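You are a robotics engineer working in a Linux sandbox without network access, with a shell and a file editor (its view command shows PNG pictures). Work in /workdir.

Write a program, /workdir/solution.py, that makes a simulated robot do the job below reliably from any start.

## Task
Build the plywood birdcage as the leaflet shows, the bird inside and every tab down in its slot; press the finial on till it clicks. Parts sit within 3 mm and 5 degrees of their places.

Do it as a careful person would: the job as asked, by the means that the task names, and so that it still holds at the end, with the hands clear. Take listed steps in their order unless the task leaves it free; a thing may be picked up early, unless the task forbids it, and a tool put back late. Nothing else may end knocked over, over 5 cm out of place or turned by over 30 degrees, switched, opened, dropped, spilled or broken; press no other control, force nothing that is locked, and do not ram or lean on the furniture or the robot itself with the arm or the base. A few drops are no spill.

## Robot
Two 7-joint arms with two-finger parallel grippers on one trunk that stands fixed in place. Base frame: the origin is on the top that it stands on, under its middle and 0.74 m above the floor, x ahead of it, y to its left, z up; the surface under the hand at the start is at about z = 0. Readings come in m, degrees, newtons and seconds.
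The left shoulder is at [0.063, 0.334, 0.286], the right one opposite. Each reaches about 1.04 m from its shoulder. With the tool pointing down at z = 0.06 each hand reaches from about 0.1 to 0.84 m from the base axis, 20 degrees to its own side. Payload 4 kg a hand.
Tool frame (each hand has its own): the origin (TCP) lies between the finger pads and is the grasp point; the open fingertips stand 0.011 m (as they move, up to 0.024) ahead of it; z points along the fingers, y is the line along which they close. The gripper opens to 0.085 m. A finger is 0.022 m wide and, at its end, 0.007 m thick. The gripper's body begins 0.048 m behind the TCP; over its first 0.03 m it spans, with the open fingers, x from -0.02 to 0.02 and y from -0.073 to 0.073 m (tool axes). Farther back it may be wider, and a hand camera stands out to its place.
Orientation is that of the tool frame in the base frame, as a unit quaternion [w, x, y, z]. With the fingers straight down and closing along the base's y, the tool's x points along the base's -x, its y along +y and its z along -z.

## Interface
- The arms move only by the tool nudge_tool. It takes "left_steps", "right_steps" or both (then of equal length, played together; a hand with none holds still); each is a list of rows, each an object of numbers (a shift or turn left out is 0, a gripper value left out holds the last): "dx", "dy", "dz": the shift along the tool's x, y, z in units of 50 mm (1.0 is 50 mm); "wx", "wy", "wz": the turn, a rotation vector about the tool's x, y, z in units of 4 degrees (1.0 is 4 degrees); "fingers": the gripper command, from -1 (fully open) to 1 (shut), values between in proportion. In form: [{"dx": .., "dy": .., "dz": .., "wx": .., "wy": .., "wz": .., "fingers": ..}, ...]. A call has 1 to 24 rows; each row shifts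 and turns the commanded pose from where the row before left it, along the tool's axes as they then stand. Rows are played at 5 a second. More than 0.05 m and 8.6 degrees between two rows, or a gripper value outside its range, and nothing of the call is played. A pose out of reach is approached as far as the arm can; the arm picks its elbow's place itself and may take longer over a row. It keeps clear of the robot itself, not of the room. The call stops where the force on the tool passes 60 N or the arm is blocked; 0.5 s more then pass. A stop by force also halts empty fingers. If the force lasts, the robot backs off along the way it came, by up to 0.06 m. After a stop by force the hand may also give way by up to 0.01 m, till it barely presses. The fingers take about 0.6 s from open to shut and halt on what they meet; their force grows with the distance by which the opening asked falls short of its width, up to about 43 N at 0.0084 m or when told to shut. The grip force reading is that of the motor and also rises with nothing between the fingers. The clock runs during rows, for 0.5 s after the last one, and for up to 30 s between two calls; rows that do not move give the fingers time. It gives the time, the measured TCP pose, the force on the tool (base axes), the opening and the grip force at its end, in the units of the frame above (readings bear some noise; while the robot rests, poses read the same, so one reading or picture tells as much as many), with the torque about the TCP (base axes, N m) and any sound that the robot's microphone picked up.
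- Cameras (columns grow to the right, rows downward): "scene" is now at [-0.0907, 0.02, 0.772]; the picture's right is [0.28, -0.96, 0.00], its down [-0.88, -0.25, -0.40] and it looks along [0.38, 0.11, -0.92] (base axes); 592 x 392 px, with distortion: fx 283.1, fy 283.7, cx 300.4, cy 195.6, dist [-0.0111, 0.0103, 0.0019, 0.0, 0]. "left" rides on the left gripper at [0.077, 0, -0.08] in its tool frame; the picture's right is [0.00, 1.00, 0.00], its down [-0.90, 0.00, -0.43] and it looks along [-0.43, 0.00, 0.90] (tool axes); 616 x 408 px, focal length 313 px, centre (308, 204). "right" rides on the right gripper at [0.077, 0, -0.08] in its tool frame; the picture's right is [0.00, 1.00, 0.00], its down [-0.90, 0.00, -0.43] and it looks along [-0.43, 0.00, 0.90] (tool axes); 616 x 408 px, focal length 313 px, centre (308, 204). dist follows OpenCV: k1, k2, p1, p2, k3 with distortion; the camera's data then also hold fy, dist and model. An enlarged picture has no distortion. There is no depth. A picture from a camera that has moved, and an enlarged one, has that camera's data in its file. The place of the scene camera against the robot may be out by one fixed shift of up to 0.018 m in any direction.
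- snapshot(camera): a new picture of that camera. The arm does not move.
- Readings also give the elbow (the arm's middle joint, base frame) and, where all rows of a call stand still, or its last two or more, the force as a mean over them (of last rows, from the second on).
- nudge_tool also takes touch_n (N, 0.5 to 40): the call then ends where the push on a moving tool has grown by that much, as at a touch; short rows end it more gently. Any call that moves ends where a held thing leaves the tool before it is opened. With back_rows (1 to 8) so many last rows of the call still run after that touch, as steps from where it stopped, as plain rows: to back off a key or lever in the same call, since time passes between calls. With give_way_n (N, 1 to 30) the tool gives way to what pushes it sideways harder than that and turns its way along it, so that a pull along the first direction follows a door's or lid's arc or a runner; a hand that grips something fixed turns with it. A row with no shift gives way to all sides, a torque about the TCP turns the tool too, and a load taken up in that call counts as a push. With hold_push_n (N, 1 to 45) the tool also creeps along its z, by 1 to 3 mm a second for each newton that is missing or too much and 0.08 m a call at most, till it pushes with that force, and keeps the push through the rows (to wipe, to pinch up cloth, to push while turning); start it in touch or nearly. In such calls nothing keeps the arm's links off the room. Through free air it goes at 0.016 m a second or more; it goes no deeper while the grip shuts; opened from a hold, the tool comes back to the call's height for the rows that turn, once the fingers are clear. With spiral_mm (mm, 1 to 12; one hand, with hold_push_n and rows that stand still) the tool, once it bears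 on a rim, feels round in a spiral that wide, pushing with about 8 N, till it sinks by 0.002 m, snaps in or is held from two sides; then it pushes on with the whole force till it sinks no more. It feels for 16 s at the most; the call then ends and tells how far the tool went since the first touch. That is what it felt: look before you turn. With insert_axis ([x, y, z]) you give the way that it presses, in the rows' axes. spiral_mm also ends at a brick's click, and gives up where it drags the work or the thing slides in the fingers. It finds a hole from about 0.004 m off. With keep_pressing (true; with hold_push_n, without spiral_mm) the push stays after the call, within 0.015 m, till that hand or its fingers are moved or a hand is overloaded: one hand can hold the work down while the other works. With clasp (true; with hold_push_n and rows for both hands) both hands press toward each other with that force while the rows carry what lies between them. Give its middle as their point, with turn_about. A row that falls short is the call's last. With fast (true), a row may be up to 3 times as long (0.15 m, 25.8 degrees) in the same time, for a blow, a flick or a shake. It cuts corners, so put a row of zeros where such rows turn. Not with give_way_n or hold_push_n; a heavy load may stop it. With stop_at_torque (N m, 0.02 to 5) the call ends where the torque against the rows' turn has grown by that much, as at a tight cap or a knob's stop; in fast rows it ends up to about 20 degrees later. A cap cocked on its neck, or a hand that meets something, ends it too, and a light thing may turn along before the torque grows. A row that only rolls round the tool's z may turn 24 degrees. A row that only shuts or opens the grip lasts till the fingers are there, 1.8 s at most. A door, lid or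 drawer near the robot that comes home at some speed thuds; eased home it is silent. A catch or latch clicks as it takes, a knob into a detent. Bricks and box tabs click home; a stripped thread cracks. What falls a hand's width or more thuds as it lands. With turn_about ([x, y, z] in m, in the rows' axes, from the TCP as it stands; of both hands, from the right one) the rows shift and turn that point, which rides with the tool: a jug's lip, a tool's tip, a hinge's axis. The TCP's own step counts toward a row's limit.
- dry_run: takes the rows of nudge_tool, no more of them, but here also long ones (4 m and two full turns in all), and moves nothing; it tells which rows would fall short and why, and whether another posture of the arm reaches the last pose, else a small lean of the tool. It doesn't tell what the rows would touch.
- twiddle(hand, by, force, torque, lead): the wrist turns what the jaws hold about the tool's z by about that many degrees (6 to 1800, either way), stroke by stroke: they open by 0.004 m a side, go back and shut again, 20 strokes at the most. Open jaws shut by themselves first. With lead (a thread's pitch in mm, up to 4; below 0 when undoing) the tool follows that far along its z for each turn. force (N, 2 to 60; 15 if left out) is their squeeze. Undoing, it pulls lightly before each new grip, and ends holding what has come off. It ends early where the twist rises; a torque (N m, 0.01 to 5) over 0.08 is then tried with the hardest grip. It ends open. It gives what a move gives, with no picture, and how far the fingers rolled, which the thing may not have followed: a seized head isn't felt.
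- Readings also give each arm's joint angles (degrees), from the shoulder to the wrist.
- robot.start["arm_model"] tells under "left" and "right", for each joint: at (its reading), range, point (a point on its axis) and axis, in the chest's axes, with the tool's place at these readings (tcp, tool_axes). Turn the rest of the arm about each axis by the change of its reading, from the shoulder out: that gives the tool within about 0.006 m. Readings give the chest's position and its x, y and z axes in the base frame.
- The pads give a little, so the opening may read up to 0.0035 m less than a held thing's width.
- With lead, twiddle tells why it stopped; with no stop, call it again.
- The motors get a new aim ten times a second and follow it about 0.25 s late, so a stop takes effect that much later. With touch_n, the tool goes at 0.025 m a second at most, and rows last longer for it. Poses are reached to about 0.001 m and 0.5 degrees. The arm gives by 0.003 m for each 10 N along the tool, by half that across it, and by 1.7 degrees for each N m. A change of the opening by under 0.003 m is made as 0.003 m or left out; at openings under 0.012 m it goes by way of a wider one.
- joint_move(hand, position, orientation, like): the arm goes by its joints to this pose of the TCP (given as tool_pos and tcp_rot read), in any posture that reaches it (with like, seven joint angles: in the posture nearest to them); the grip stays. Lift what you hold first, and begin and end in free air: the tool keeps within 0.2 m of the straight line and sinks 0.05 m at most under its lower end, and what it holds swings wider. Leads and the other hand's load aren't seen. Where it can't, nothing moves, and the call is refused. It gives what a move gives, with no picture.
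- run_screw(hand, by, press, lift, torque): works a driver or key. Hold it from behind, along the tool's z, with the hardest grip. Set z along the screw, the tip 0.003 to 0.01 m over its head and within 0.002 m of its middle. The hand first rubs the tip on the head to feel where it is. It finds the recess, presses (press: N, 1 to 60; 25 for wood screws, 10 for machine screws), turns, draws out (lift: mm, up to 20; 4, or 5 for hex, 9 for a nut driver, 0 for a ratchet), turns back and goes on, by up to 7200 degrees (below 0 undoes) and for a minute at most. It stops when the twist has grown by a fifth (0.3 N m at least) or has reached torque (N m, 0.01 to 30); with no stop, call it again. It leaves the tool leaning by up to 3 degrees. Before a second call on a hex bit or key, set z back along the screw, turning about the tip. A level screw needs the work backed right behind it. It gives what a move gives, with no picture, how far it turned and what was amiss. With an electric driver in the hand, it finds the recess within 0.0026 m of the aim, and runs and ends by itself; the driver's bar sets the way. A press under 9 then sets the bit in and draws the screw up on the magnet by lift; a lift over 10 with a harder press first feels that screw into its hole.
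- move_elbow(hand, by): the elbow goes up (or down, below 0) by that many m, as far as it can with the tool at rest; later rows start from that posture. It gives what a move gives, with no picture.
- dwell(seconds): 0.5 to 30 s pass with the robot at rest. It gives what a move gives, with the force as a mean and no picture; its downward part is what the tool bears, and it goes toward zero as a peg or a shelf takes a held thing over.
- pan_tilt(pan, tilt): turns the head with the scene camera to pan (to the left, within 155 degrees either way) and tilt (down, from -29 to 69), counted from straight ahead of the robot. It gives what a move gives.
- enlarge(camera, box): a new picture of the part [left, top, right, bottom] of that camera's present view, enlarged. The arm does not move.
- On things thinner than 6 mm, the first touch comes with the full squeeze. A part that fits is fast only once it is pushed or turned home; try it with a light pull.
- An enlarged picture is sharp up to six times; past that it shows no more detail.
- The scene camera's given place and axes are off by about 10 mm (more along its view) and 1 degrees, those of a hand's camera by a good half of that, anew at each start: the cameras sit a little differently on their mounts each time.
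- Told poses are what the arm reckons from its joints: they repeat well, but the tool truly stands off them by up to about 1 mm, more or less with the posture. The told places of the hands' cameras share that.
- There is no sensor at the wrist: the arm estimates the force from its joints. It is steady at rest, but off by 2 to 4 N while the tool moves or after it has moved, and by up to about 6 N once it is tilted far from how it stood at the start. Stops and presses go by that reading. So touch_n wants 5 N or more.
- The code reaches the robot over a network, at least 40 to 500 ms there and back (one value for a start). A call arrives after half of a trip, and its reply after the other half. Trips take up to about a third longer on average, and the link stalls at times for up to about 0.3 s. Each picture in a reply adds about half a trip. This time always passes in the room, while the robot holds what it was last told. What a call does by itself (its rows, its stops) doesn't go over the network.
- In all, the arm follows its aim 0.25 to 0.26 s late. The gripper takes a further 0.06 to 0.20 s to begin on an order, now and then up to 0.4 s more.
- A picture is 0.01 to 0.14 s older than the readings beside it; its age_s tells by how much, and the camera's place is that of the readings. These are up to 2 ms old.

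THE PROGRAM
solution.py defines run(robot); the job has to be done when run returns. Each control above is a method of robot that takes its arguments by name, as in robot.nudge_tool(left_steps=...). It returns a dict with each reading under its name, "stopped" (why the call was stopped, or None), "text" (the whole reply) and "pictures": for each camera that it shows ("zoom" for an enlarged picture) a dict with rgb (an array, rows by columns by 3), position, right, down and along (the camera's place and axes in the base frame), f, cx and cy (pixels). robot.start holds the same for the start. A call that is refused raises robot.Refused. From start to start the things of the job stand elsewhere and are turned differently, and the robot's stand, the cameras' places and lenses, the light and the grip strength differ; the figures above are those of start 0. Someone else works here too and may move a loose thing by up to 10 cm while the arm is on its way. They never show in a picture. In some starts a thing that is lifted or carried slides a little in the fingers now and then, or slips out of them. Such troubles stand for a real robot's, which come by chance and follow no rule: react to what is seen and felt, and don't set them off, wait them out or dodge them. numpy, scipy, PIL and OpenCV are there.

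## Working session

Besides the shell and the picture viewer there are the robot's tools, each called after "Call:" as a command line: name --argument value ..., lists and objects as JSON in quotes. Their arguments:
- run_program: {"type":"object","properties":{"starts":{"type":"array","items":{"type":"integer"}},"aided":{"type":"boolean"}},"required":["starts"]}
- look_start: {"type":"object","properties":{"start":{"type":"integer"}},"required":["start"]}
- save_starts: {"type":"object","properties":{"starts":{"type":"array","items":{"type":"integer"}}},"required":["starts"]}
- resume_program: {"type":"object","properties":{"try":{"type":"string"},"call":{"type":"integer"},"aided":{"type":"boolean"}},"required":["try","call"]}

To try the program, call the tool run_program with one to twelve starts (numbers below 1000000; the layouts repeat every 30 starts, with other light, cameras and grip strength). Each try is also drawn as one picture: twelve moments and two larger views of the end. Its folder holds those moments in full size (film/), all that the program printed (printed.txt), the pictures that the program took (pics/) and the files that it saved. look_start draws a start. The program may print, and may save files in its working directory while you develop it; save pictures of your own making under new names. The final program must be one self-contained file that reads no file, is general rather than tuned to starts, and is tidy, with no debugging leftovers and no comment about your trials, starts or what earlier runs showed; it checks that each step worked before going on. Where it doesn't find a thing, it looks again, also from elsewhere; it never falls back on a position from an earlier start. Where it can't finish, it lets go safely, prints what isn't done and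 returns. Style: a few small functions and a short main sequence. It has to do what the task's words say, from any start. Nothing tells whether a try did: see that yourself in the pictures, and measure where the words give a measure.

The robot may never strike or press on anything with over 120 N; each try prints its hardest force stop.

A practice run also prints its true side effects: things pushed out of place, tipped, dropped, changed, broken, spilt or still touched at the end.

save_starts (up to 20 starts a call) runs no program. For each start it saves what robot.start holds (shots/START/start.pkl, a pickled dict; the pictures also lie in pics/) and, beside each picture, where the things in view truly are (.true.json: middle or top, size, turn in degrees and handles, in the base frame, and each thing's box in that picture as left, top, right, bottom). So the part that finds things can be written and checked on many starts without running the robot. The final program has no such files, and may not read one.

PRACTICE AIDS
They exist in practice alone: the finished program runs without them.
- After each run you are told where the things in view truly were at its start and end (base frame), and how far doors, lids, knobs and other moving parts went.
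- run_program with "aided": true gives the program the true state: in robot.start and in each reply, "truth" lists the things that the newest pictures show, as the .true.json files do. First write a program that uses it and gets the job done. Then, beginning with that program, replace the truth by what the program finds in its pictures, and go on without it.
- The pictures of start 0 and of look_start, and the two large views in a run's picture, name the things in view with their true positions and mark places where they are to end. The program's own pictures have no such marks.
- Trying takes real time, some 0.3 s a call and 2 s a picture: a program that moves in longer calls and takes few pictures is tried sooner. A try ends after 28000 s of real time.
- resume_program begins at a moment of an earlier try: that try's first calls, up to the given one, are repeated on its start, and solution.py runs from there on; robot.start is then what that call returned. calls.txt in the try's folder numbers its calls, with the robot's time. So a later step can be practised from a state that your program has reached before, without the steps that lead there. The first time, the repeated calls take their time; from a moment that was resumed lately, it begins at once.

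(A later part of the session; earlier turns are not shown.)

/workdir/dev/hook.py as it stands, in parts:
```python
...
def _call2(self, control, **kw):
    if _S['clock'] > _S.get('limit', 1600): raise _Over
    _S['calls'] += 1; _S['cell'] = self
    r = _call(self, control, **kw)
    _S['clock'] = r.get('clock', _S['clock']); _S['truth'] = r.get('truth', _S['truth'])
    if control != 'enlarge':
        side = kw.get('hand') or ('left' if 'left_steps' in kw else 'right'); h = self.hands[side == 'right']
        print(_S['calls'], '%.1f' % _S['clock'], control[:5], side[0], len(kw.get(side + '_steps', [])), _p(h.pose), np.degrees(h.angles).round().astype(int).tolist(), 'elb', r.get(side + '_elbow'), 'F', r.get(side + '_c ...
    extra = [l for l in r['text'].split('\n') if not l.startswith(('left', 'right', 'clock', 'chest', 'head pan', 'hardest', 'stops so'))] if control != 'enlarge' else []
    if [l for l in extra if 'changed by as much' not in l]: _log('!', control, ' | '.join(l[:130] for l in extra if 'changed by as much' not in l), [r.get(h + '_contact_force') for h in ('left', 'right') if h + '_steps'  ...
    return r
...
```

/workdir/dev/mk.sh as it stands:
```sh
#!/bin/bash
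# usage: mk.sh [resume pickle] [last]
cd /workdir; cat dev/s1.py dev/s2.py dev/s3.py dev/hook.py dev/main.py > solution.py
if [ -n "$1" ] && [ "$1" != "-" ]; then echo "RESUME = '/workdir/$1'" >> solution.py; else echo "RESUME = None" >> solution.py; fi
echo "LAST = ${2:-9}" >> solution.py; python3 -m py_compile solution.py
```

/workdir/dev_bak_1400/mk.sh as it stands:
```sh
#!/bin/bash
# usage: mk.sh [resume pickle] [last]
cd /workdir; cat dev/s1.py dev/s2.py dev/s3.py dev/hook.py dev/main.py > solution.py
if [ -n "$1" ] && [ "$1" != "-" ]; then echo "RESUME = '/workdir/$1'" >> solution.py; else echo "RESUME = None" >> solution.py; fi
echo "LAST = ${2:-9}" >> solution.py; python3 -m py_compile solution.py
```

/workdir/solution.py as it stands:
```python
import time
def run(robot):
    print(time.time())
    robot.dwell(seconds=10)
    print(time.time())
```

Call:
run_program --starts '[1]' --aided true

```text
start 1: the program ran to its end; ended at 11 s after 1 calls; force stops 0; side effects: none; picture: runs/042_start1/film.png
truly, at the start (base frame, m): cage plinth middle [0.395, 0.028, 0.009], turned 3.0 degrees; cage door middle [0.234, 0.26, 0.06], turned -98.0 degrees; cage side middle [0.294, 0.252, 0.06], turned -98.0 degrees; cage side middle [0.353, 0.244, 0.06], turned -98.0 degrees; cage side middle [0.413, 0.237, 0.06], turned -98.0 degrees; yellow bird middle [0.322, -0.198, 0.04], turned -103.0 degrees; roof frame middle [0.229, -0.203, 0.025], turned -103.0 degrees; slotted arch middle [0.37, -0.236, 0.035], turned -103.0 degrees; spiked arch middle [0.428, -0.249, 0.04], turned -103.0 degrees; yellow finial middle [0.244, -0.086, 0.008], turned 122.0 degrees; parts board middle [0.309, -0.222, 0.011], turned -103.0 degrees; birdcage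 leaflet middle [0.592, 0.041, 0.133], turned -89.0 degrees; slotted stand middle [0.324, 0.248, 0.009], turned -98.0 degrees; dark arm middle [0.338, -0.368, 0.008], turned 0.0 degrees; masking tape middle [0.623, -0.328, 0.013], turned -90.0 degrees; pale arm middle [0.338, -0.433, 0.008], turned 0.0 degrees
truly, at the end (base frame, m): cage plinth middle [0.395, 0.028, 0.009], turned 3.0 degrees; cage door middle [0.234, 0.26, 0.06], turned -98.0 degrees; cage side middle [0.294, 0.252, 0.06], turned -98.0 degrees; cage side middle [0.353, 0.244, 0.06], turned -98.0 degrees; cage side middle [0.413, 0.237, 0.06], turned -98.0 degrees; yellow bird middle [0.322, -0.198, 0.04], turned -103.0 degrees; roof frame middle [0.229, -0.203, 0.025], turned -103.0 degrees; slotted arch middle [0.37, -0.236, 0.035], turned -103.0 degrees; spiked arch middle [0.428, -0.249, 0.04], turned -103.0 degrees; yellow finial middle [0.244, -0.086, 0.008], turned 122.0 degrees; parts board middle [0.309, -0.222, 0.011], turned -103.0 degrees; birdcage leaflet middle [0.592, 0.041, 0.133], turned -89.0 degrees; slotted stand middle [0.324, 0.248, 0.009], turned -98.0 degrees; dark arm middle [0.338, -0.368, 0.008], turned 0.0 degrees; masking tape middle [0.623, -0.328, 0.013], turned -90.0 degrees; pale arm middle [0.338, -0.433, 0.008], turned 0.0 degrees
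1798208475.830646
1798208494.666548
```

```bash
cd /workdir; dev/mk.sh - 9; sed -i "s/_S.get('limit', 1600)/_S.get('limit', 1450)/" solution.py dev/hook.py; cp -r dev dev_bak_1425
```

```text
(no output)
```

Call:
run_program --starts '[4,5,8,9,13,16,24,12,15,19,23,29]' --aided true

```text
start 4: the program ran to its end; ended at 1086 s after 475 calls; force stops 0; side effects: none; picture: runs/043_start4/film.png
truly, at the start (base frame, m): cage plinth middle [0.356, 0.06, 0.009], turned 131.0 degrees; cage door middle [0.281, 0.242, 0.06], turned -65.0 degrees; cage side middle [0.335, 0.267, 0.06], turned -65.0 degrees; cage side middle [0.39, 0.293, 0.06], turned -65.0 degrees; cage side middle [0.444, 0.318, 0.06], turned -65.0 degrees; yellow bird middle [0.365, -0.12, 0.04], turned -84.0 degrees; roof frame middle [0.278, -0.156, 0.025], turned -84.0 degrees; slotted arch middle [0.423, -0.14, 0.035], turned -84.0 degrees; spiked arch middle [0.482, -0.134, 0.04], turned -84.0 degrees; yellow finial middle [0.473, 0.001, 0.008], turned 49.0 degrees; birdcage leaflet middle [0.644, 0.065, 0.133], turned -92.0 degrees; parts board middle [0.36, -0.147, 0.011], turned -84.0 degrees; slotted stand middle [0.362, 0.28, 0.009], turned -65.0 degrees; dark arm middle [0.388, -0.318, 0.008], turned 0.0 degrees; masking tape middle [0.673, -0.278, 0.013], turned -90.0 degrees; pale arm middle [0.388, -0.383, 0.008], turned 0.0 degrees
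truly, at the end (base frame, m): cage plinth middle [0.356, 0.06, 0.009], turned 131.0 degrees; cage door middle [0.324, 0.033, 0.06], turned -49.0 degrees; cage side middle [0.384, 0.028, 0.06], turned 40.0 degrees; cage side middle [0.329, 0.092, 0.06], turned 40.0 degrees; cage side middle [0.388, 0.088, 0.06], turned -49.0 degrees; yellow bird middle [0.356, 0.061, 0.044], turned -49.0 degrees; roof frame middle [0.357, 0.06, 0.111], turned 130.0 degrees; slotted arch middle [0.357, 0.06, 0.135], turned -50.0 degrees; spiked arch middle [0.357, 0.06, 0.14], turned -140.0 degrees; yellow finial middle [0.357, 0.06, 0.176], turned 174.0 degrees; winder foot middle [0.368, -0.623, 0.01], turned -90.0 degrees; ribbon reel middle [0.268, 0.65, 0.008], turned -75.0 degrees; button tin middle [0.383, 0.65, 0.008], turned -110.0 degrees; red peg middle [0.433, -0.803, 0.031], turned -90.0 degrees; tall peg middle [0.493, -0.803, 0.057], turned -90.0 degrees; tall peg middle [0.433, -0.858, 0.057], turned -90.0 degrees
truly, parts that move: pink mailer right front ear turns from 90 (shut) to 0 (open) degrees: -0 at the start, -0 to -0 on the way, -0 at the end
Setback: a part slipped out of the left hand.
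ALL DONE True

start 5: the program ran to its end; ended at 1452 s after 653 calls; force stops 0; side effects: none; picture: runs/043_start5/film.png
truly, at the start (base frame, m): cage plinth middle [0.304, 0.067, 0.009], turned -48.0 degrees; cage door middle [0.175, 0.228, 0.06], turned -77.0 degrees; cage side middle [0.233, 0.242, 0.06], turned -77.0 degrees; cage side middle [0.292, 0.255, 0.06], turned -77.0 degrees; cage side middle [0.35, 0.269, 0.06], turned -77.0 degrees; yellow bird middle [0.248, -0.113, 0.04], turned -77.0 degrees; roof frame middle [0.166, -0.158, 0.025], turned -77.0 degrees; slotted arch middle [0.308, -0.126, 0.035], turned -77.0 degrees; spiked arch middle [0.366, -0.112, 0.04], turned -77.0 degrees; yellow finial middle [0.156, 0.004, 0.008], turned 49.0 degrees; birdcage leaflet middle [0.553, 0.067, 0.133], turned -99.0 degrees; parts board middle [0.247, -0.14, 0.011], turned -77.0 degrees; slotted stand middle [0.263, 0.248, 0.009], turned -77.0 degrees; dark arm middle [0.338, -0.368, 0.008], turned 0.0 degrees; masking tape middle [0.623, -0.328, 0.013], turned -90.0 degrees; tape dispenser middle [0.628, 0.53, 0.036], turned -76.0 degrees
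truly, at the end (base frame, m): cage plinth middle [0.306, 0.067, 0.009], turned -48.0 degrees; cage door middle [0.274, 0.038, 0.06], turned -48.0 degrees; cage side middle [0.334, 0.035, 0.06], turned -138.0 degrees; cage side middle [0.277, 0.098, 0.06], turned 42.0 degrees; cage side middle [0.337, 0.094, 0.06], turned -48.0 degrees; yellow bird middle [0.305, 0.067, 0.044], turned -48.0 degrees; roof frame middle [0.306, 0.067, 0.111], turned -48.0 degrees; slotted arch middle [0.305, 0.067, 0.135], turned -48.0 degrees; spiked arch middle [0.305, 0.066, 0.14], turned -138.0 degrees; yellow finial middle [0.079, 0.118, 0.009], turned -22.0 degrees; slotted stand middle [0.262, 0.248, 0.009], turned -77.0 degrees; winder foot middle [0.318, -0.673, 0.01], turned -90.0 degrees; cross foot middle [0.318, -0.498, 0.01], turned 0.0 degrees; tall peg middle [0.443, -0.853, 0.057], turned -90.0 degrees; skein winder leaflet middle [0.597, -0.673, 0.133], turned -90.0 degrees; pale arm middle [0.338, -0.433, 0.008], turned 0.0 degrees
truly, parts that move: pink mailer right outer wall turns from 90 (shut) to 0 (open) degrees: -0 at the start, -0 to -0 on the way, -0 at the end; pink mailer right front ear turns from 90 (shut) to 0 (open) degrees: -0 at the start, -0 to -0 on the way, -0 at the end; pink mailer right inner wall turns from 90 (shut) to 0 (open) degrees: 0 at the start, 0 to 0 on the way, 0 at the end; pink mailer right wall top turns from 90 (shut) to 0 (open) degrees: -0 at the start, -0 to -0 on the way, -0 at the end; pink mailer back wall turns from 90 (shut) to 0 (open) degrees: -0 at the start, -0 to -0 on the way, -0 at the end
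Setback: the right hand fell short.
Setback: a part slipped out of the right hand.
Setback: the finial is not where it was.
Setback: the finial is not where it was.
Setback: the finial is not where it was.
Setback: the finial is not where it was.
Setback: a part slipped out of the left hand.
Setback: the bird is not in its place.
Setback: a part slipped out of the left hand.
Setback: the bird is not in its place.
Setback: the finial is not where it was.
Setback: the finial is not where it was.
OVER TIME

start 8: the program crashed; ended at 492 s after 364 calls; force stops 0; side effects: none; picture: runs/043_start8/film.png
truly, at the start (base frame, m): cage plinth middle [0.308, 0.079, 0.009], turned 82.0 degrees; cage door middle [0.147, 0.239, 0.06], turned -93.0 degrees; cage side middle [0.207, 0.236, 0.06], turned -93.0 degrees; cage side middle [0.267, 0.233, 0.06], turned -93.0 degrees; cage side middle [0.327, 0.23, 0.06], turned -93.0 degrees; yellow bird middle [0.239, -0.107, 0.04], turned -66.0 degrees; roof frame middle [0.167, -0.167, 0.025], turned -66.0 degrees; slotted arch middle [0.3, -0.109, 0.035], turned -66.0 degrees; spiked arch middle [0.355, -0.085, 0.04], turned -66.0 degrees; yellow finial middle [0.527, -0.227, 0.008], turned 61.0 degrees; birdcage leaflet middle [0.521, 0.022, 0.133], turned -89.0 degrees; slotted stand middle [0.237, 0.235, 0.009], turned -93.0 degrees; parts board middle [0.243, -0.134, 0.011], turned -66.0 degrees
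truly, at the end (base frame, m): cage plinth middle [0.308, 0.079, 0.009], turned 82.0 degrees; cage door middle [0.147, 0.239, 0.06], turned -93.0 degrees; cage side middle [0.207, 0.236, 0.06], turned -93.0 degrees; cage side middle [0.267, 0.233, 0.06], turned -93.0 degrees; cage side middle [0.327, 0.23, 0.06], turned -93.0 degrees; yellow bird middle [0.239, -0.107, 0.04], turned -66.0 degrees; roof frame middle [0.167, -0.167, 0.025], turned -66.0 degrees; slotted arch middle [0.3, -0.109, 0.035], turned -66.0 degrees; spiked arch middle [0.355, -0.085, 0.04], turned -66.0 degrees; yellow finial middle [0.129, 0.15, 0.014], turned 157.0 degrees; slotted stand middle [0.237, 0.235, 0.009], turned -93.0 degrees; button tin middle [0.333, 0.6, 0.008], turned -110.0 degrees; ribbon reel middle [0.218, 0.6, 0.008], turned -75.0 degrees; pink mailer right inner wall middle [0.244, 0.726, 0.002], turned to 0.0 degrees (shut 90.0, open 0.0); pink mailer right back ear middle [0.32, 0.793, 0.002], turned to 0.0 degrees (shut 90.0, open 0.0); pink mailer right lid wing middle [0.399, 0.804, 0.002], turned to 0.0 degrees (shut 90.0, open 0.0)
truly, parts that move: pink mailer right inner wall turns from 90 (shut) to 0 (open) degrees: 0 at the start, 0 to 0 on the way, 0 at the end; pink mailer right wall top turns from 90 (shut) to 0 (open) degrees: -0 at the start, -0 to -0 on the way, -0 at the end; pink mailer right outer wall turns from 90 (shut) to 0 (open) degrees: -0 at the start, -0 to -0 on the way, -0 at the end; pink mailer right back ear turns from 90 (shut) to 0 (open) degrees: 0 at the start, 0 to 0 on the way, 0 at the end; pink mailer right lid wing turns from 90 (shut) to 0 (open) degrees: 0 at the start, 0 to 0 on the way, 0 at the end
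Setback: the right hand fell short.
Setback: the right hand fell short.
Setback: the right hand fell short.
Setback: the right hand fell short.
Setback: the right hand fell short.
Setback: the right hand fell short.
Setback: the right hand fell short.
Setback: the right hand fell short.
Setback: the right hand fell short.
Setback: the right hand fell short.
Setback: the right hand fell short.
Setback: the right hand fell short.
Setback: the right hand fell short.
Setback: the right hand fell short.
Setback: the right hand fell short.
Setback: the right hand fell short.
Setback: the right hand fell short.
Setback: the right hand fell short.
Setback: the right hand fell short.
Setback: the right hand fell short.
Setback: the right hand fell short.
FAILED bird too many setbacks
Traceback (most recent call last):
  File "solution.py", line 1683, in run
    withdraw(cell)
    ~~~~~~~~^^^^^^
  File "solution.py", line 1615, in g
    try: r = f(*a, **k)
             ~^^^^^^^^^
  File "solution.py", line 1482, in withdraw
    hand.park()
    ~~~~~~~~~^^
  File "solution.py", line 576, in park
    self.travel(goal)
    ~~~~~~~~~~~^^^^^^
  File "solution.py", line 565, in travel
    self.go(*self.way(raised(self.pose, height), goal), within=4 * MM)
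    ~~~~~~~^^^^^^^^^^^^^^^^^^^^^^^^^^^^^^^^^^^^^^^^^^^^^^^^^^^^^^^^^^^
  File "solution.py", line 549, in go
    raise Trouble(f"the {self.side} hand fell short")
<run_path>.Trouble: the right hand fell short

start 9: the program ran to its end; ended at 894 s after 421 calls; force stops 0; side effects: none; picture: runs/043_start9/film.png
truly, at the start (base frame, m): cage plinth middle [0.237, 0.022, 0.009], turned 40.0 degrees; cage door middle [0.196, 0.278, 0.06], turned -115.0 degrees; cage side middle [0.251, 0.253, 0.06], turned -115.0 degrees; cage side middle [0.305, 0.227, 0.06], turned -115.0 degrees; cage side middle [0.359, 0.202, 0.06], turned -115.0 degrees; yellow bird middle [0.254, -0.156, 0.04], turned -84.0 degrees; roof frame middle [0.167, -0.192, 0.025], turned -84.0 degrees; slotted arch middle [0.311, -0.175, 0.035], turned -84.0 degrees; spiked arch middle [0.371, -0.169, 0.04], turned -84.0 degrees; yellow finial middle [0.443, -0.287, 0.008], turned -158.0 degrees; birdcage leaflet middle [0.541, -0.02, 0.133], turned -95.0 degrees; parts board middle [0.249, -0.182, 0.011], turned -84.0 degrees; slotted stand middle [0.278, 0.24, 0.009], turned -115.0 degrees; dark arm middle [0.338, -0.368, 0.008], turned 0.0 degrees; masking tape middle [0.623, -0.328, 0.013], turned -90.0 degrees; tape dispenser middle [0.628, 0.53, 0.036], turned -76.0 degrees
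truly, at the end (base frame, m): cage plinth middle [0.239, 0.021, 0.009], turned 40.0 degrees; cage door middle [0.206, -0.006, 0.06], turned 130.0 degrees; cage side middle [0.266, -0.011, 0.06], turned -140.0 degrees; cage side middle [0.212, 0.053, 0.06], turned -140.0 degrees; cage side middle [0.271, 0.047, 0.06], turned -50.0 degrees; yellow bird middle [0.238, 0.022, 0.044], turned -50.0 degrees; roof frame middle [0.239, 0.021, 0.111], turned -50.0 degrees; slotted arch middle [0.239, 0.021, 0.135], turned 130.0 degrees; spiked arch middle [0.24, 0.021, 0.14], turned -140.0 degrees; yellow finial middle [0.24, 0.021, 0.176], turned -153.0 degrees; winder foot middle [0.318, -0.673, 0.01], turned -90.0 degrees; button tin middle [0.333, 0.6, 0.008], turned -110.0 degrees; ribbon reel middle [0.218, 0.6, 0.008], turned -75.0 degrees; cross foot middle [0.318, -0.498, 0.01], turned 0.0 degrees; pink mailer right inner wall middle [0.244, 0.726, 0.002], turned to 0.0 degrees (shut 90.0, open 0.0); tall peg middle [0.443, -0.853, 0.057], turned -90.0 degrees
truly, parts that move: pink mailer right outer wall turns from 90 (shut) to 0 (open) degrees: -0 at the start, -0 to -0 on the way, -0 at the end; pink mailer right front ear turns from 90 (shut) to 0 (open) degrees: -0 at the start, -0 to -0 on the way, -0 at the end; pink mailer back wall turns from 90 (shut) to 0 (open) degrees: -0 at the start, -0 to -0 on the way, -0 at the end; pink mailer right inner wall turns from 90 (shut) to 0 (open) degrees: 0 at the start, 0 to 0 on the way, 0 at the end
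Setback: a part slipped out of the left hand.
ALL DONE True

start 13: the program ran to its end; ended at 762 s after 369 calls; force stops 0; side effects: none; picture: runs/043_start13/film.png
truly, at the start (base frame, m): cage plinth middle [0.299, 0.201, 0.009], turned 100.0 degrees; cage door middle [0.193, 0.354, 0.06], turned -89.0 degrees; cage side middle [0.253, 0.355, 0.06], turned -89.0 degrees; cage side middle [0.313, 0.356, 0.06], turned -89.0 degrees; cage side middle [0.373, 0.358, 0.06], turned -89.0 degrees; yellow bird middle [0.335, 0.026, 0.04], turned -86.0 degrees; roof frame middle [0.247, -0.006, 0.025], turned -86.0 degrees; slotted arch middle [0.391, 0.004, 0.035], turned -86.0 degrees; spiked arch middle [0.451, 0.008, 0.04], turned -86.0 degrees; yellow finial middle [0.36, -0.187, 0.008], turned 38.0 degrees; parts board middle [0.329, 0.0, 0.011], turned -86.0 degrees; birdcage leaflet middle [0.591, 0.134, 0.133], turned -90.0 degrees; button tin middle [0.333, 0.7, 0.008], turned -110.0 degrees; slotted stand middle [0.283, 0.356, 0.009], turned -89.0 degrees; tape dispenser middle [0.628, 0.63, 0.036], turned -76.0 degrees; dark arm middle [0.338, -0.268, 0.008], turned 0.0 degrees
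truly, at the end (base frame, m): cage plinth middle [0.299, 0.2, 0.009], turned 100.0 degrees; cage door middle [0.258, 0.192, 0.06], turned 100.0 degrees; cage side middle [0.306, 0.159, 0.06], turned -170.0 degrees; cage side middle [0.292, 0.241, 0.06], turned -170.0 degrees; cage side middle [0.341, 0.207, 0.06], turned -80.0 degrees; yellow bird middle [0.299, 0.201, 0.044], turned -80.0 degrees; roof frame middle [0.299, 0.2, 0.111], turned 100.0 degrees; slotted arch middle [0.299, 0.2, 0.135], turned -80.0 degrees; spiked arch middle [0.299, 0.2, 0.14], turned 10.0 degrees; yellow finial middle [0.299, 0.2, 0.176], turned -151.0 degrees; tall peg middle [0.443, -0.753, 0.057], turned -90.0 degrees; red peg middle [0.383, -0.753, 0.031], turned -90.0 degrees; winder foot middle [0.318, -0.573, 0.01], turned -90.0 degrees; button tin middle [0.333, 0.7, 0.008], turned -110.0 degrees; ribbon reel middle [0.218, 0.7, 0.008], turned -75.0 degrees; peg board middle [0.331, -0.808, 0.013], turned -90.0 degrees
truly, parts that move: pink mailer right inner wall turns from 90 (shut) to 0 (open) degrees: 0 at the start, 0 to 0 on the way, 0 at the end; pink mailer right wall top turns from 90 (shut) to 0 (open) degrees: -0 at the start, -0 to -0 on the way, -0 at the end; pink mailer right back ear turns from 90 (shut) to 0 (open) degrees: 0 at the start, 0 to 0 on the way, 0 at the end; pink mailer right outer wall turns from 90 (shut) to 0 (open) degrees: -0 at the start, -0 to -0 on the way, -0 at the end
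ALL DONE True

start 16: the program ran to its end; ended at 1069 s after 466 calls; force stops 0; side effects: none; picture: runs/043_start16/film.png
truly, at the start (base frame, m): cage plinth middle [0.351, 0.02, 0.009], turned 79.0 degrees; cage door middle [0.321, 0.204, 0.06], turned -68.0 degrees; cage side middle [0.376, 0.227, 0.06], turned -68.0 degrees; cage side middle [0.432, 0.25, 0.06], turned -68.0 degrees; cage side middle [0.487, 0.273, 0.06], turned -68.0 degrees; yellow bird middle [0.331, -0.147, 0.04], turned -76.0 degrees; roof frame middle [0.25, -0.194, 0.025], turned -76.0 degrees; slotted arch middle [0.391, -0.158, 0.035], turned -76.0 degrees; spiked arch middle [0.449, -0.143, 0.04], turned -76.0 degrees; yellow finial middle [0.462, -0.012, 0.008], turned 96.0 degrees; dark arm middle [0.388, -0.318, 0.008], turned 0.0 degrees; masking tape middle [0.673, -0.278, 0.013], turned -90.0 degrees; parts board middle [0.33, -0.174, 0.011], turned -76.0 degrees; pale arm middle [0.388, -0.383, 0.008], turned 0.0 degrees; slotted stand middle [0.404, 0.239, 0.009], turned -68.0 degrees; birdcage leaflet middle [0.644, 0.11, 0.133], turned -90.0 degrees
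truly, at the end (base frame, m): cage plinth middle [0.35, 0.019, 0.009], turned 80.0 degrees; cage door middle [0.309, 0.026, 0.06], turned 80.0 degrees; cage side middle [0.343, -0.022, 0.06], turned -10.0 degrees; cage side middle [0.358, 0.06, 0.06], turned -10.0 degrees; cage side middle [0.392, 0.011, 0.06], turned -100.0 degrees; yellow bird middle [0.351, 0.02, 0.044], turned -101.0 degrees; roof frame middle [0.351, 0.018, 0.111], turned -100.0 degrees; slotted arch middle [0.351, 0.018, 0.135], turned -100.0 degrees; spiked arch middle [0.35, 0.018, 0.14], turned -10.0 degrees; yellow finial middle [0.35, 0.018, 0.176], turned 122.0 degrees; winder foot middle [0.368, -0.623, 0.01], turned -90.0 degrees; ribbon reel middle [0.268, 0.65, 0.008], turned -75.0 degrees; button tin middle [0.383, 0.65, 0.008], turned -110.0 degrees; pink mailer right inner wall middle [0.294, 0.776, 0.002], turned to 0.0 degrees (shut 90.0, open 0.0); red peg middle [0.433, -0.803, 0.031], turned -90.0 degrees; tall peg middle [0.493, -0.803, 0.057], turned -90.0 degrees
truly, parts that move: pink mailer right lid wing turns from 90 (shut) to 0 (open) degrees: 0 at the start, 0 to 0 on the way, 0 at the end; pink mailer right inner wall turns from 90 (shut) to 0 (open) degrees: 0 at the start, 0 to 0 on the way, 0 at the end
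Setback: a part slipped out of the left hand.
ALL DONE True

start 24: the program ran to its end; ended at 1113 s after 462 calls; force stops 0; side effects: none; picture: runs/043_start24/film.png
truly, at the start (base frame, m): cage plinth middle [0.356, 0.004, 0.009], turned 22.0 degrees; cage door middle [0.228, 0.182, 0.06], turned -94.0 degrees; cage side middle [0.288, 0.178, 0.06], turned -94.0 degrees; cage side middle [0.348, 0.174, 0.06], turned -94.0 degrees; cage side middle [0.408, 0.17, 0.06], turned -94.0 degrees; yellow bird middle [0.348, -0.163, 0.04], turned -84.0 degrees; roof frame middle [0.262, -0.199, 0.025], turned -84.0 degrees; slotted arch middle [0.406, -0.183, 0.035], turned -84.0 degrees; spiked arch middle [0.465, -0.176, 0.04], turned -84.0 degrees; yellow finial middle [0.357, -0.109, 0.008], turned -117.0 degrees; birdcage leaflet middle [0.596, 0.143, 0.133], turned -91.0 degrees; parts board middle [0.344, -0.19, 0.011], turned -84.0 degrees; slotted stand middle [0.318, 0.176, 0.009], turned -94.0 degrees; dark arm middle [0.388, -0.368, 0.008], turned 0.0 degrees; pale arm middle [0.388, -0.433, 0.008], turned 0.0 degrees; masking tape middle [0.673, -0.328, 0.013], turned -90.0 degrees
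truly, at the end (base frame, m): cage plinth middle [0.356, 0.004, 0.009], turned 23.0 degrees; cage door middle [0.317, -0.012, 0.06], turned -67.0 degrees; cage side middle [0.372, -0.035, 0.06], turned -157.0 degrees; cage side middle [0.339, 0.042, 0.06], turned -157.0 degrees; cage side middle [0.395, 0.02, 0.06], turned -67.0 degrees; yellow bird middle [0.355, 0.004, 0.044], turned -67.0 degrees; roof frame middle [0.356, 0.004, 0.111], turned -67.0 degrees; slotted arch middle [0.356, 0.004, 0.135], turned -67.0 degrees; spiked arch middle [0.356, 0.004, 0.14], turned -157.0 degrees; yellow finial middle [0.356, 0.004, 0.176], turned -147.0 degrees; ribbon reel middle [0.268, 0.6, 0.008], turned -75.0 degrees; winder foot middle [0.368, -0.673, 0.01], turned -90.0 degrees; button tin middle [0.383, 0.6, 0.008], turned -110.0 degrees; pink mailer right inner wall middle [0.294, 0.726, 0.002], turned to 0.0 degrees (shut 90.0, open 0.0); cross foot middle [0.368, -0.498, 0.01], turned 0.0 degrees; pink mailer right wall top middle [0.294, 0.755, 0.002], turned to -0.0 degrees (shut 90.0, open 0.0)
truly, parts that move: pink mailer right inner wall turns from 90 (shut) to 0 (open) degrees: 0 at the start, 0 to 0 on the way, 0 at the end; pink mailer right wall top turns from 90 (shut) to 0 (open) degrees: -0 at the start, -0 to -0 on the way, -0 at the end
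Setback: a part slipped out of the right hand.
Setback: no hand can take the finial.
Setback: no hand can take the finial.
Setback: no hand can take the finial.
Setback: no hand can take the finial.
Setback: no hand can take the finial.
Setback: a part slipped out of the right hand.
ALL DONE True

start 12: the program ran to its end; ended at 1099 s after 448 calls; force stops 0; side effects: none; picture: runs/043_start12/film.png
truly, at the start (base frame, m): cage plinth middle [0.214, 0.048, 0.009], turned 133.0 degrees; cage door middle [0.253, 0.282, 0.06], turned -113.0 degrees; cage side middle [0.308, 0.259, 0.06], turned -113.0 degrees; cage side middle [0.364, 0.235, 0.06], turned -113.0 degrees; cage side middle [0.419, 0.212, 0.06], turned -113.0 degrees; yellow bird middle [0.38, -0.144, 0.04], turned -94.0 degrees; roof frame middle [0.289, -0.164, 0.025], turned -94.0 degrees; slotted arch middle [0.433, -0.173, 0.035], turned -94.0 degrees; spiked arch middle [0.493, -0.177, 0.04], turned -94.0 degrees; yellow finial middle [0.373, -0.277, 0.008], turned 29.0 degrees; parts board middle [0.371, -0.169, 0.011], turned -94.0 degrees; birdcage leaflet middle [0.641, 0.021, 0.133], turned -88.0 degrees; dark arm middle [0.388, -0.368, 0.008], turned 0.0 degrees; slotted stand middle [0.336, 0.247, 0.009], turned -113.0 degrees; masking tape middle [0.673, -0.328, 0.013], turned -90.0 degrees; pale arm middle [0.388, -0.433, 0.008], turned 0.0 degrees
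truly, at the end (base frame, m): cage plinth middle [0.213, 0.049, 0.009], turned 133.0 degrees; cage door middle [0.183, 0.02, 0.06], turned 133.0 degrees; cage side middle [0.242, 0.018, 0.06], turned -137.0 degrees; cage side middle [0.185, 0.079, 0.06], turned 43.0 degrees; cage side middle [0.243, 0.078, 0.06], turned 133.0 degrees; yellow bird middle [0.212, 0.05, 0.044], turned -46.0 degrees; roof frame middle [0.214, 0.049, 0.111], turned 133.0 degrees; slotted arch middle [0.213, 0.049, 0.135], turned 133.0 degrees; spiked arch middle [0.214, 0.049, 0.14], turned -137.0 degrees; yellow finial middle [0.214, 0.049, 0.176], turned 91.0 degrees; winder foot middle [0.368, -0.673, 0.01], turned -90.0 degrees; ribbon reel middle [0.268, 0.6, 0.008], turned -75.0 degrees; button tin middle [0.383, 0.6, 0.008], turned -110.0 degrees; pink mailer right inner wall middle [0.294, 0.726, 0.002], turned to 0.0 degrees (shut 90.0, open 0.0); cross foot middle [0.368, -0.498, 0.01], turned 0.0 degrees; pink mailer right back ear middle [0.371, 0.793, 0.002], turned to 0.0 degrees (shut 90.0, open 0.0)
truly, parts that move: pink mailer right inner wall turns from 90 (shut) to 0 (open) degrees: 0 at the start, 0 to 0 on the way, 0 at the end; pink mailer right front ear turns from 90 (shut) to 0 (open) degrees: -0 at the start, -0 to -0 on the way, -0 at the end; pink mailer right lid wing turns from 90 (shut) to 0 (open) degrees: 0 at the start, 0 to 0 on the way, 0 at the end; pink mailer right back ear turns from 90 (shut) to 0 (open) degrees: 0 at the start, 0 to 0 on the way, 0 at the end
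Setback: the finial is not where it was.
Setback: the finial is not where it was.
ALL DONE True

start 15: the program ran to its end; ended at 816 s after 383 calls; force stops 0; side effects: none; picture: runs/043_start15/film.png
truly, at the start (base frame, m): cage plinth middle [0.427, 0.049, 0.009], turned -134.0 degrees; cage door middle [0.23, 0.23, 0.06], turned -77.0 degrees; cage side middle [0.288, 0.243, 0.06], turned -77.0 degrees; cage side middle [0.347, 0.256, 0.06], turned -77.0 degrees; cage side middle [0.405, 0.269, 0.06], turned -77.0 degrees; yellow bird middle [0.332, -0.103, 0.04], turned -95.0 degrees; roof frame middle [0.24, -0.121, 0.025], turned -95.0 degrees; slotted arch middle [0.384, -0.134, 0.035], turned -95.0 degrees; spiked arch middle [0.444, -0.14, 0.04], turned -95.0 degrees; yellow finial middle [0.313, 0.096, 0.008], turned -25.0 degrees; birdcage leaflet middle [0.625, 0.01, 0.133], turned -89.0 degrees; slotted stand middle [0.317, 0.249, 0.009], turned -77.0 degrees; parts board middle [0.322, -0.128, 0.011], turned -95.0 degrees; dark arm middle [0.388, -0.368, 0.008], turned 0.0 degrees; masking tape middle [0.673, -0.328, 0.013], turned -90.0 degrees; pale arm middle [0.388, -0.433, 0.008], turned 0.0 degrees
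truly, at the end (base frame, m): cage plinth middle [0.426, 0.049, 0.009], turned -134.0 degrees; cage door middle [0.396, 0.078, 0.06], turned -134.0 degrees; cage side middle [0.397, 0.018, 0.06], turned -44.0 degrees; cage side middle [0.455, 0.079, 0.06], turned -44.0 degrees; cage side middle [0.456, 0.02, 0.06], turned -134.0 degrees; yellow bird middle [0.427, 0.05, 0.044], turned -134.0 degrees; roof frame middle [0.426, 0.048, 0.111], turned -134.0 degrees; slotted arch middle [0.426, 0.048, 0.135], turned -134.0 degrees; spiked arch middle [0.426, 0.048, 0.14], turned -44.0 degrees; yellow finial middle [0.426, 0.048, 0.176], turned -161.0 degrees; ribbon reel middle [0.268, 0.6, 0.008], turned -75.0 degrees; winder foot middle [0.368, -0.673, 0.01], turned -90.0 degrees; button tin middle [0.383, 0.6, 0.008], turned -110.0 degrees; pink mailer right inner wall middle [0.294, 0.726, 0.002], turned to 0.0 degrees (shut 90.0, open 0.0); cross foot middle [0.368, -0.498, 0.01], turned 0.0 degrees; pink mailer right back ear middle [0.37, 0.793, 0.002], turned to 0.0 degrees (shut 90.0, open 0.0)
truly, parts that move: pink mailer right inner wall turns from 90 (shut) to 0 (open) degrees: 0 at the start, 0 to 0 on the way, 0 at the end; pink mailer right front ear turns from 90 (shut) to 0 (open) degrees: -0 at the start, -0 to -0 on the way, -0 at the end; pink mailer right lid wing turns from 90 (shut) to 0 (open) degrees: 0 at the start, 0 to 0 on the way, 0 at the end; pink mailer right back ear turns from 90 (shut) to 0 (open) degrees: 0 at the start, 0 to 0 on the way, 0 at the end
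Setback: the right hand fell short.
ALL DONE True

start 19: the program ran to its end; ended at 956 s after 439 calls; force stops 0; side effects: none; picture: runs/043_start19/film.png
truly, at the start (base frame, m): cage plinth middle [0.231, 0.068, 0.009], turned -162.0 degrees; cage door middle [0.214, 0.256, 0.06], turned -64.0 degrees; cage side middle [0.268, 0.282, 0.06], turned -64.0 degrees; cage side middle [0.322, 0.308, 0.06], turned -64.0 degrees; cage side middle [0.377, 0.334, 0.06], turned -64.0 degrees; yellow bird middle [0.319, -0.094, 0.04], turned -91.0 degrees; roof frame middle [0.228, -0.118, 0.025], turned -91.0 degrees; slotted arch middle [0.373, -0.12, 0.035], turned -91.0 degrees; spiked arch middle [0.433, -0.121, 0.04], turned -91.0 degrees; yellow finial middle [0.345, -0.233, 0.008], turned -55.0 degrees; parts board middle [0.311, -0.12, 0.011], turned -91.0 degrees; birdcage leaflet middle [0.597, 0.067, 0.133], turned -90.0 degrees; slotted stand middle [0.295, 0.295, 0.009], turned -64.0 degrees; dark arm middle [0.338, -0.318, 0.008], turned 0.0 degrees; tape dispenser middle [0.628, 0.58, 0.036], turned -76.0 degrees; masking tape middle [0.623, -0.278, 0.013], turned -90.0 degrees
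truly, at the end (base frame, m): cage plinth middle [0.232, 0.069, 0.009], turned -162.0 degrees; cage door middle [0.192, 0.056, 0.06], turned 108.0 degrees; cage side middle [0.245, 0.029, 0.06], turned 18.0 degrees; cage side middle [0.219, 0.109, 0.06], turned 18.0 degrees; cage side middle [0.272, 0.082, 0.06], turned -72.0 degrees; yellow bird middle [0.231, 0.07, 0.044], turned -72.0 degrees; roof frame middle [0.232, 0.069, 0.111], turned 108.0 degrees; slotted arch middle [0.233, 0.069, 0.135], turned -72.0 degrees; spiked arch middle [0.233, 0.069, 0.14], turned -162.0 degrees; yellow finial middle [0.233, 0.069, 0.176], turned 95.0 degrees; winder foot middle [0.318, -0.623, 0.01], turned -90.0 degrees; button tin middle [0.333, 0.65, 0.008], turned -110.0 degrees; ribbon reel middle [0.218, 0.65, 0.008], turned -75.0 degrees; tall peg middle [0.443, -0.803, 0.057], turned -90.0 degrees; red peg middle [0.383, -0.803, 0.031], turned -90.0 degrees; skein winder leaflet middle [0.597, -0.623, 0.133], turned -90.0 degrees
truly, parts that move: pink mailer right inner wall turns from 90 (shut) to 0 (open) degrees: 0 at the start, 0 to 0 on the way, 0 at the end; pink mailer right lid wing turns from 90 (shut) to 0 (open) degrees: 0 at the start, 0 to 0 on the way, 0 at the end; pink mailer right front ear turns from 90 (shut) to 0 (open) degrees: -0 at the start, -0 to -0 on the way, -0 at the end
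Setback: the left hand fell short.
ALL DONE True

start 23: the program ran to its end; ended at 792 s after 375 calls; force stops 0; side effects: none; picture: runs/043_start23/film.png
truly, at the start (base frame, m): cage plinth middle [0.204, 0.121, 0.009], turned 16.0 degrees; cage door middle [0.252, 0.302, 0.06], turned -102.0 degrees; cage side middle [0.31, 0.289, 0.06], turned -102.0 degrees; cage side middle [0.369, 0.276, 0.06], turned -102.0 degrees; cage side middle [0.427, 0.263, 0.06], turned -102.0 degrees; yellow bird middle [0.253, -0.059, 0.04], turned -74.0 degrees; roof frame middle [0.173, -0.109, 0.025], turned -74.0 degrees; slotted arch middle [0.313, -0.069, 0.035], turned -74.0 degrees; spiked arch middle [0.37, -0.052, 0.04], turned -74.0 degrees; yellow finial middle [0.416, -0.221, 0.008], turned 168.0 degrees; birdcage leaflet middle [0.61, 0.012, 0.133], turned -87.0 degrees; slotted stand middle [0.339, 0.283, 0.009], turned -102.0 degrees; parts board middle [0.253, -0.086, 0.011], turned -74.0 degrees; button tin middle [0.383, 0.65, 0.008], turned -110.0 degrees; tape dispenser middle [0.678, 0.58, 0.036], turned -76.0 degrees; dark arm middle [0.388, -0.318, 0.008], turned 0.0 degrees
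truly, at the end (base frame, m): cage plinth middle [0.204, 0.121, 0.009], turned 16.0 degrees; cage door middle [0.164, 0.109, 0.06], turned 106.0 degrees; cage side middle [0.215, 0.081, 0.06], turned 16.0 degrees; cage side middle [0.193, 0.162, 0.06], turned 16.0 degrees; cage side middle [0.244, 0.133, 0.06], turned -74.0 degrees; yellow bird middle [0.204, 0.122, 0.044], turned -74.0 degrees; roof frame middle [0.204, 0.121, 0.111], turned -74.0 degrees; slotted arch middle [0.204, 0.121, 0.135], turned -74.0 degrees; spiked arch middle [0.204, 0.121, 0.14], turned 16.0 degrees; yellow finial middle [0.204, 0.121, 0.176], turned -174.0 degrees; winder foot middle [0.368, -0.623, 0.01], turned -90.0 degrees; ribbon reel middle [0.268, 0.65, 0.008], turned -75.0 degrees; button tin middle [0.383, 0.65, 0.008], turned -110.0 degrees; red peg middle [0.433, -0.803, 0.031], turned -90.0 degrees; tall peg middle [0.493, -0.803, 0.057], turned -90.0 degrees; cross foot middle [0.368, -0.448, 0.01], turned 0.0 degrees
truly, parts that move: pink mailer right inner wall turns from 90 (shut) to 0 (open) degrees: 0 at the start, 0 to 0 on the way, 0 at the end; pink mailer right wall top turns from 90 (shut) to 0 (open) degrees: -0 at the start, -0 to -0 on the way, -0 at the end; pink mailer right outer wall turns from 90 (shut) to 0 (open) degrees: -0 at the start, -0 to -0 on the way, -0 at the end; pink mailer right back ear turns from 90 (shut) to 0 (open) degrees: 0 at the start, 0 to 0 on the way, 0 at the end
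ALL DONE True

start 29: the program ran to its end; ended at 843 s after 388 calls; force stops 0; side effects: none; picture: runs/043_start29/film.png
truly, at the start (base frame, m): cage plinth middle [0.334, 0.015, 0.009], turned 169.0 degrees; cage door middle [0.2, 0.226, 0.06], turned -100.0 degrees; cage side middle [0.259, 0.215, 0.06], turned -100.0 degrees; cage side middle [0.318, 0.205, 0.06], turned -100.0 degrees; cage side middle [0.377, 0.194, 0.06], turned -100.0 degrees; yellow bird middle [0.344, -0.183, 0.04], turned -85.0 degrees; roof frame middle [0.256, -0.216, 0.025], turned -85.0 degrees; slotted arch middle [0.4, -0.205, 0.035], turned -85.0 degrees; spiked arch middle [0.46, -0.2, 0.04], turned -85.0 degrees; yellow finial middle [0.174, -0.07, 0.008], turned -65.0 degrees; slotted stand middle [0.288, 0.21, 0.009], turned -100.0 degrees; masking tape middle [0.623, -0.328, 0.013], turned -90.0 degrees; parts board middle [0.338, -0.21, 0.011], turned -85.0 degrees; birdcage leaflet middle [0.597, 0.017, 0.133], turned -90.0 degrees; dark arm middle [0.338, -0.368, 0.008], turned 0.0 degrees; pale arm middle [0.338, -0.433, 0.008], turned 0.0 degrees
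truly, at the end (base frame, m): cage plinth middle [0.334, 0.014, 0.009], turned 169.0 degrees; cage door middle [0.293, 0.022, 0.06], turned -101.0 degrees; cage side middle [0.326, -0.027, 0.06], turned -11.0 degrees; cage side middle [0.342, 0.055, 0.06], turned -11.0 degrees; cage side middle [0.375, 0.005, 0.06], turned -101.0 degrees; yellow bird middle [0.334, 0.015, 0.044], turned -101.0 degrees; roof frame middle [0.334, 0.013, 0.111], turned -101.0 degrees; slotted arch middle [0.334, 0.013, 0.135], turned -102.0 degrees; spiked arch middle [0.334, 0.013, 0.14], turned -12.0 degrees; yellow finial middle [0.334, 0.013, 0.176], turned 155.0 degrees; winder foot middle [0.318, -0.673, 0.01], turned -90.0 degrees; button tin middle [0.333, 0.6, 0.008], turned -110.0 degrees; ribbon reel middle [0.218, 0.6, 0.008], turned -75.0 degrees; cross foot middle [0.318, -0.498, 0.01], turned 0.0 degrees; tall peg middle [0.443, -0.853, 0.057], turned -90.0 degrees; skein winder leaflet middle [0.597, -0.673, 0.133], turned -90.0 degrees
truly, parts that move: pink mailer right outer wall turns from 90 (shut) to 0 (open) degrees: -0 at the start, -0 to -0 on the way, -0 at the end; pink mailer right front ear turns from 90 (shut) to 0 (open) degrees: -0 at the start, -0 to -0 on the way, -0 at the end; pink mailer back wall turns from 90 (shut) to 0 (open) degrees: -0 at the start, -0 to -0 on the way, -0 at the end
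ALL DONE True
```

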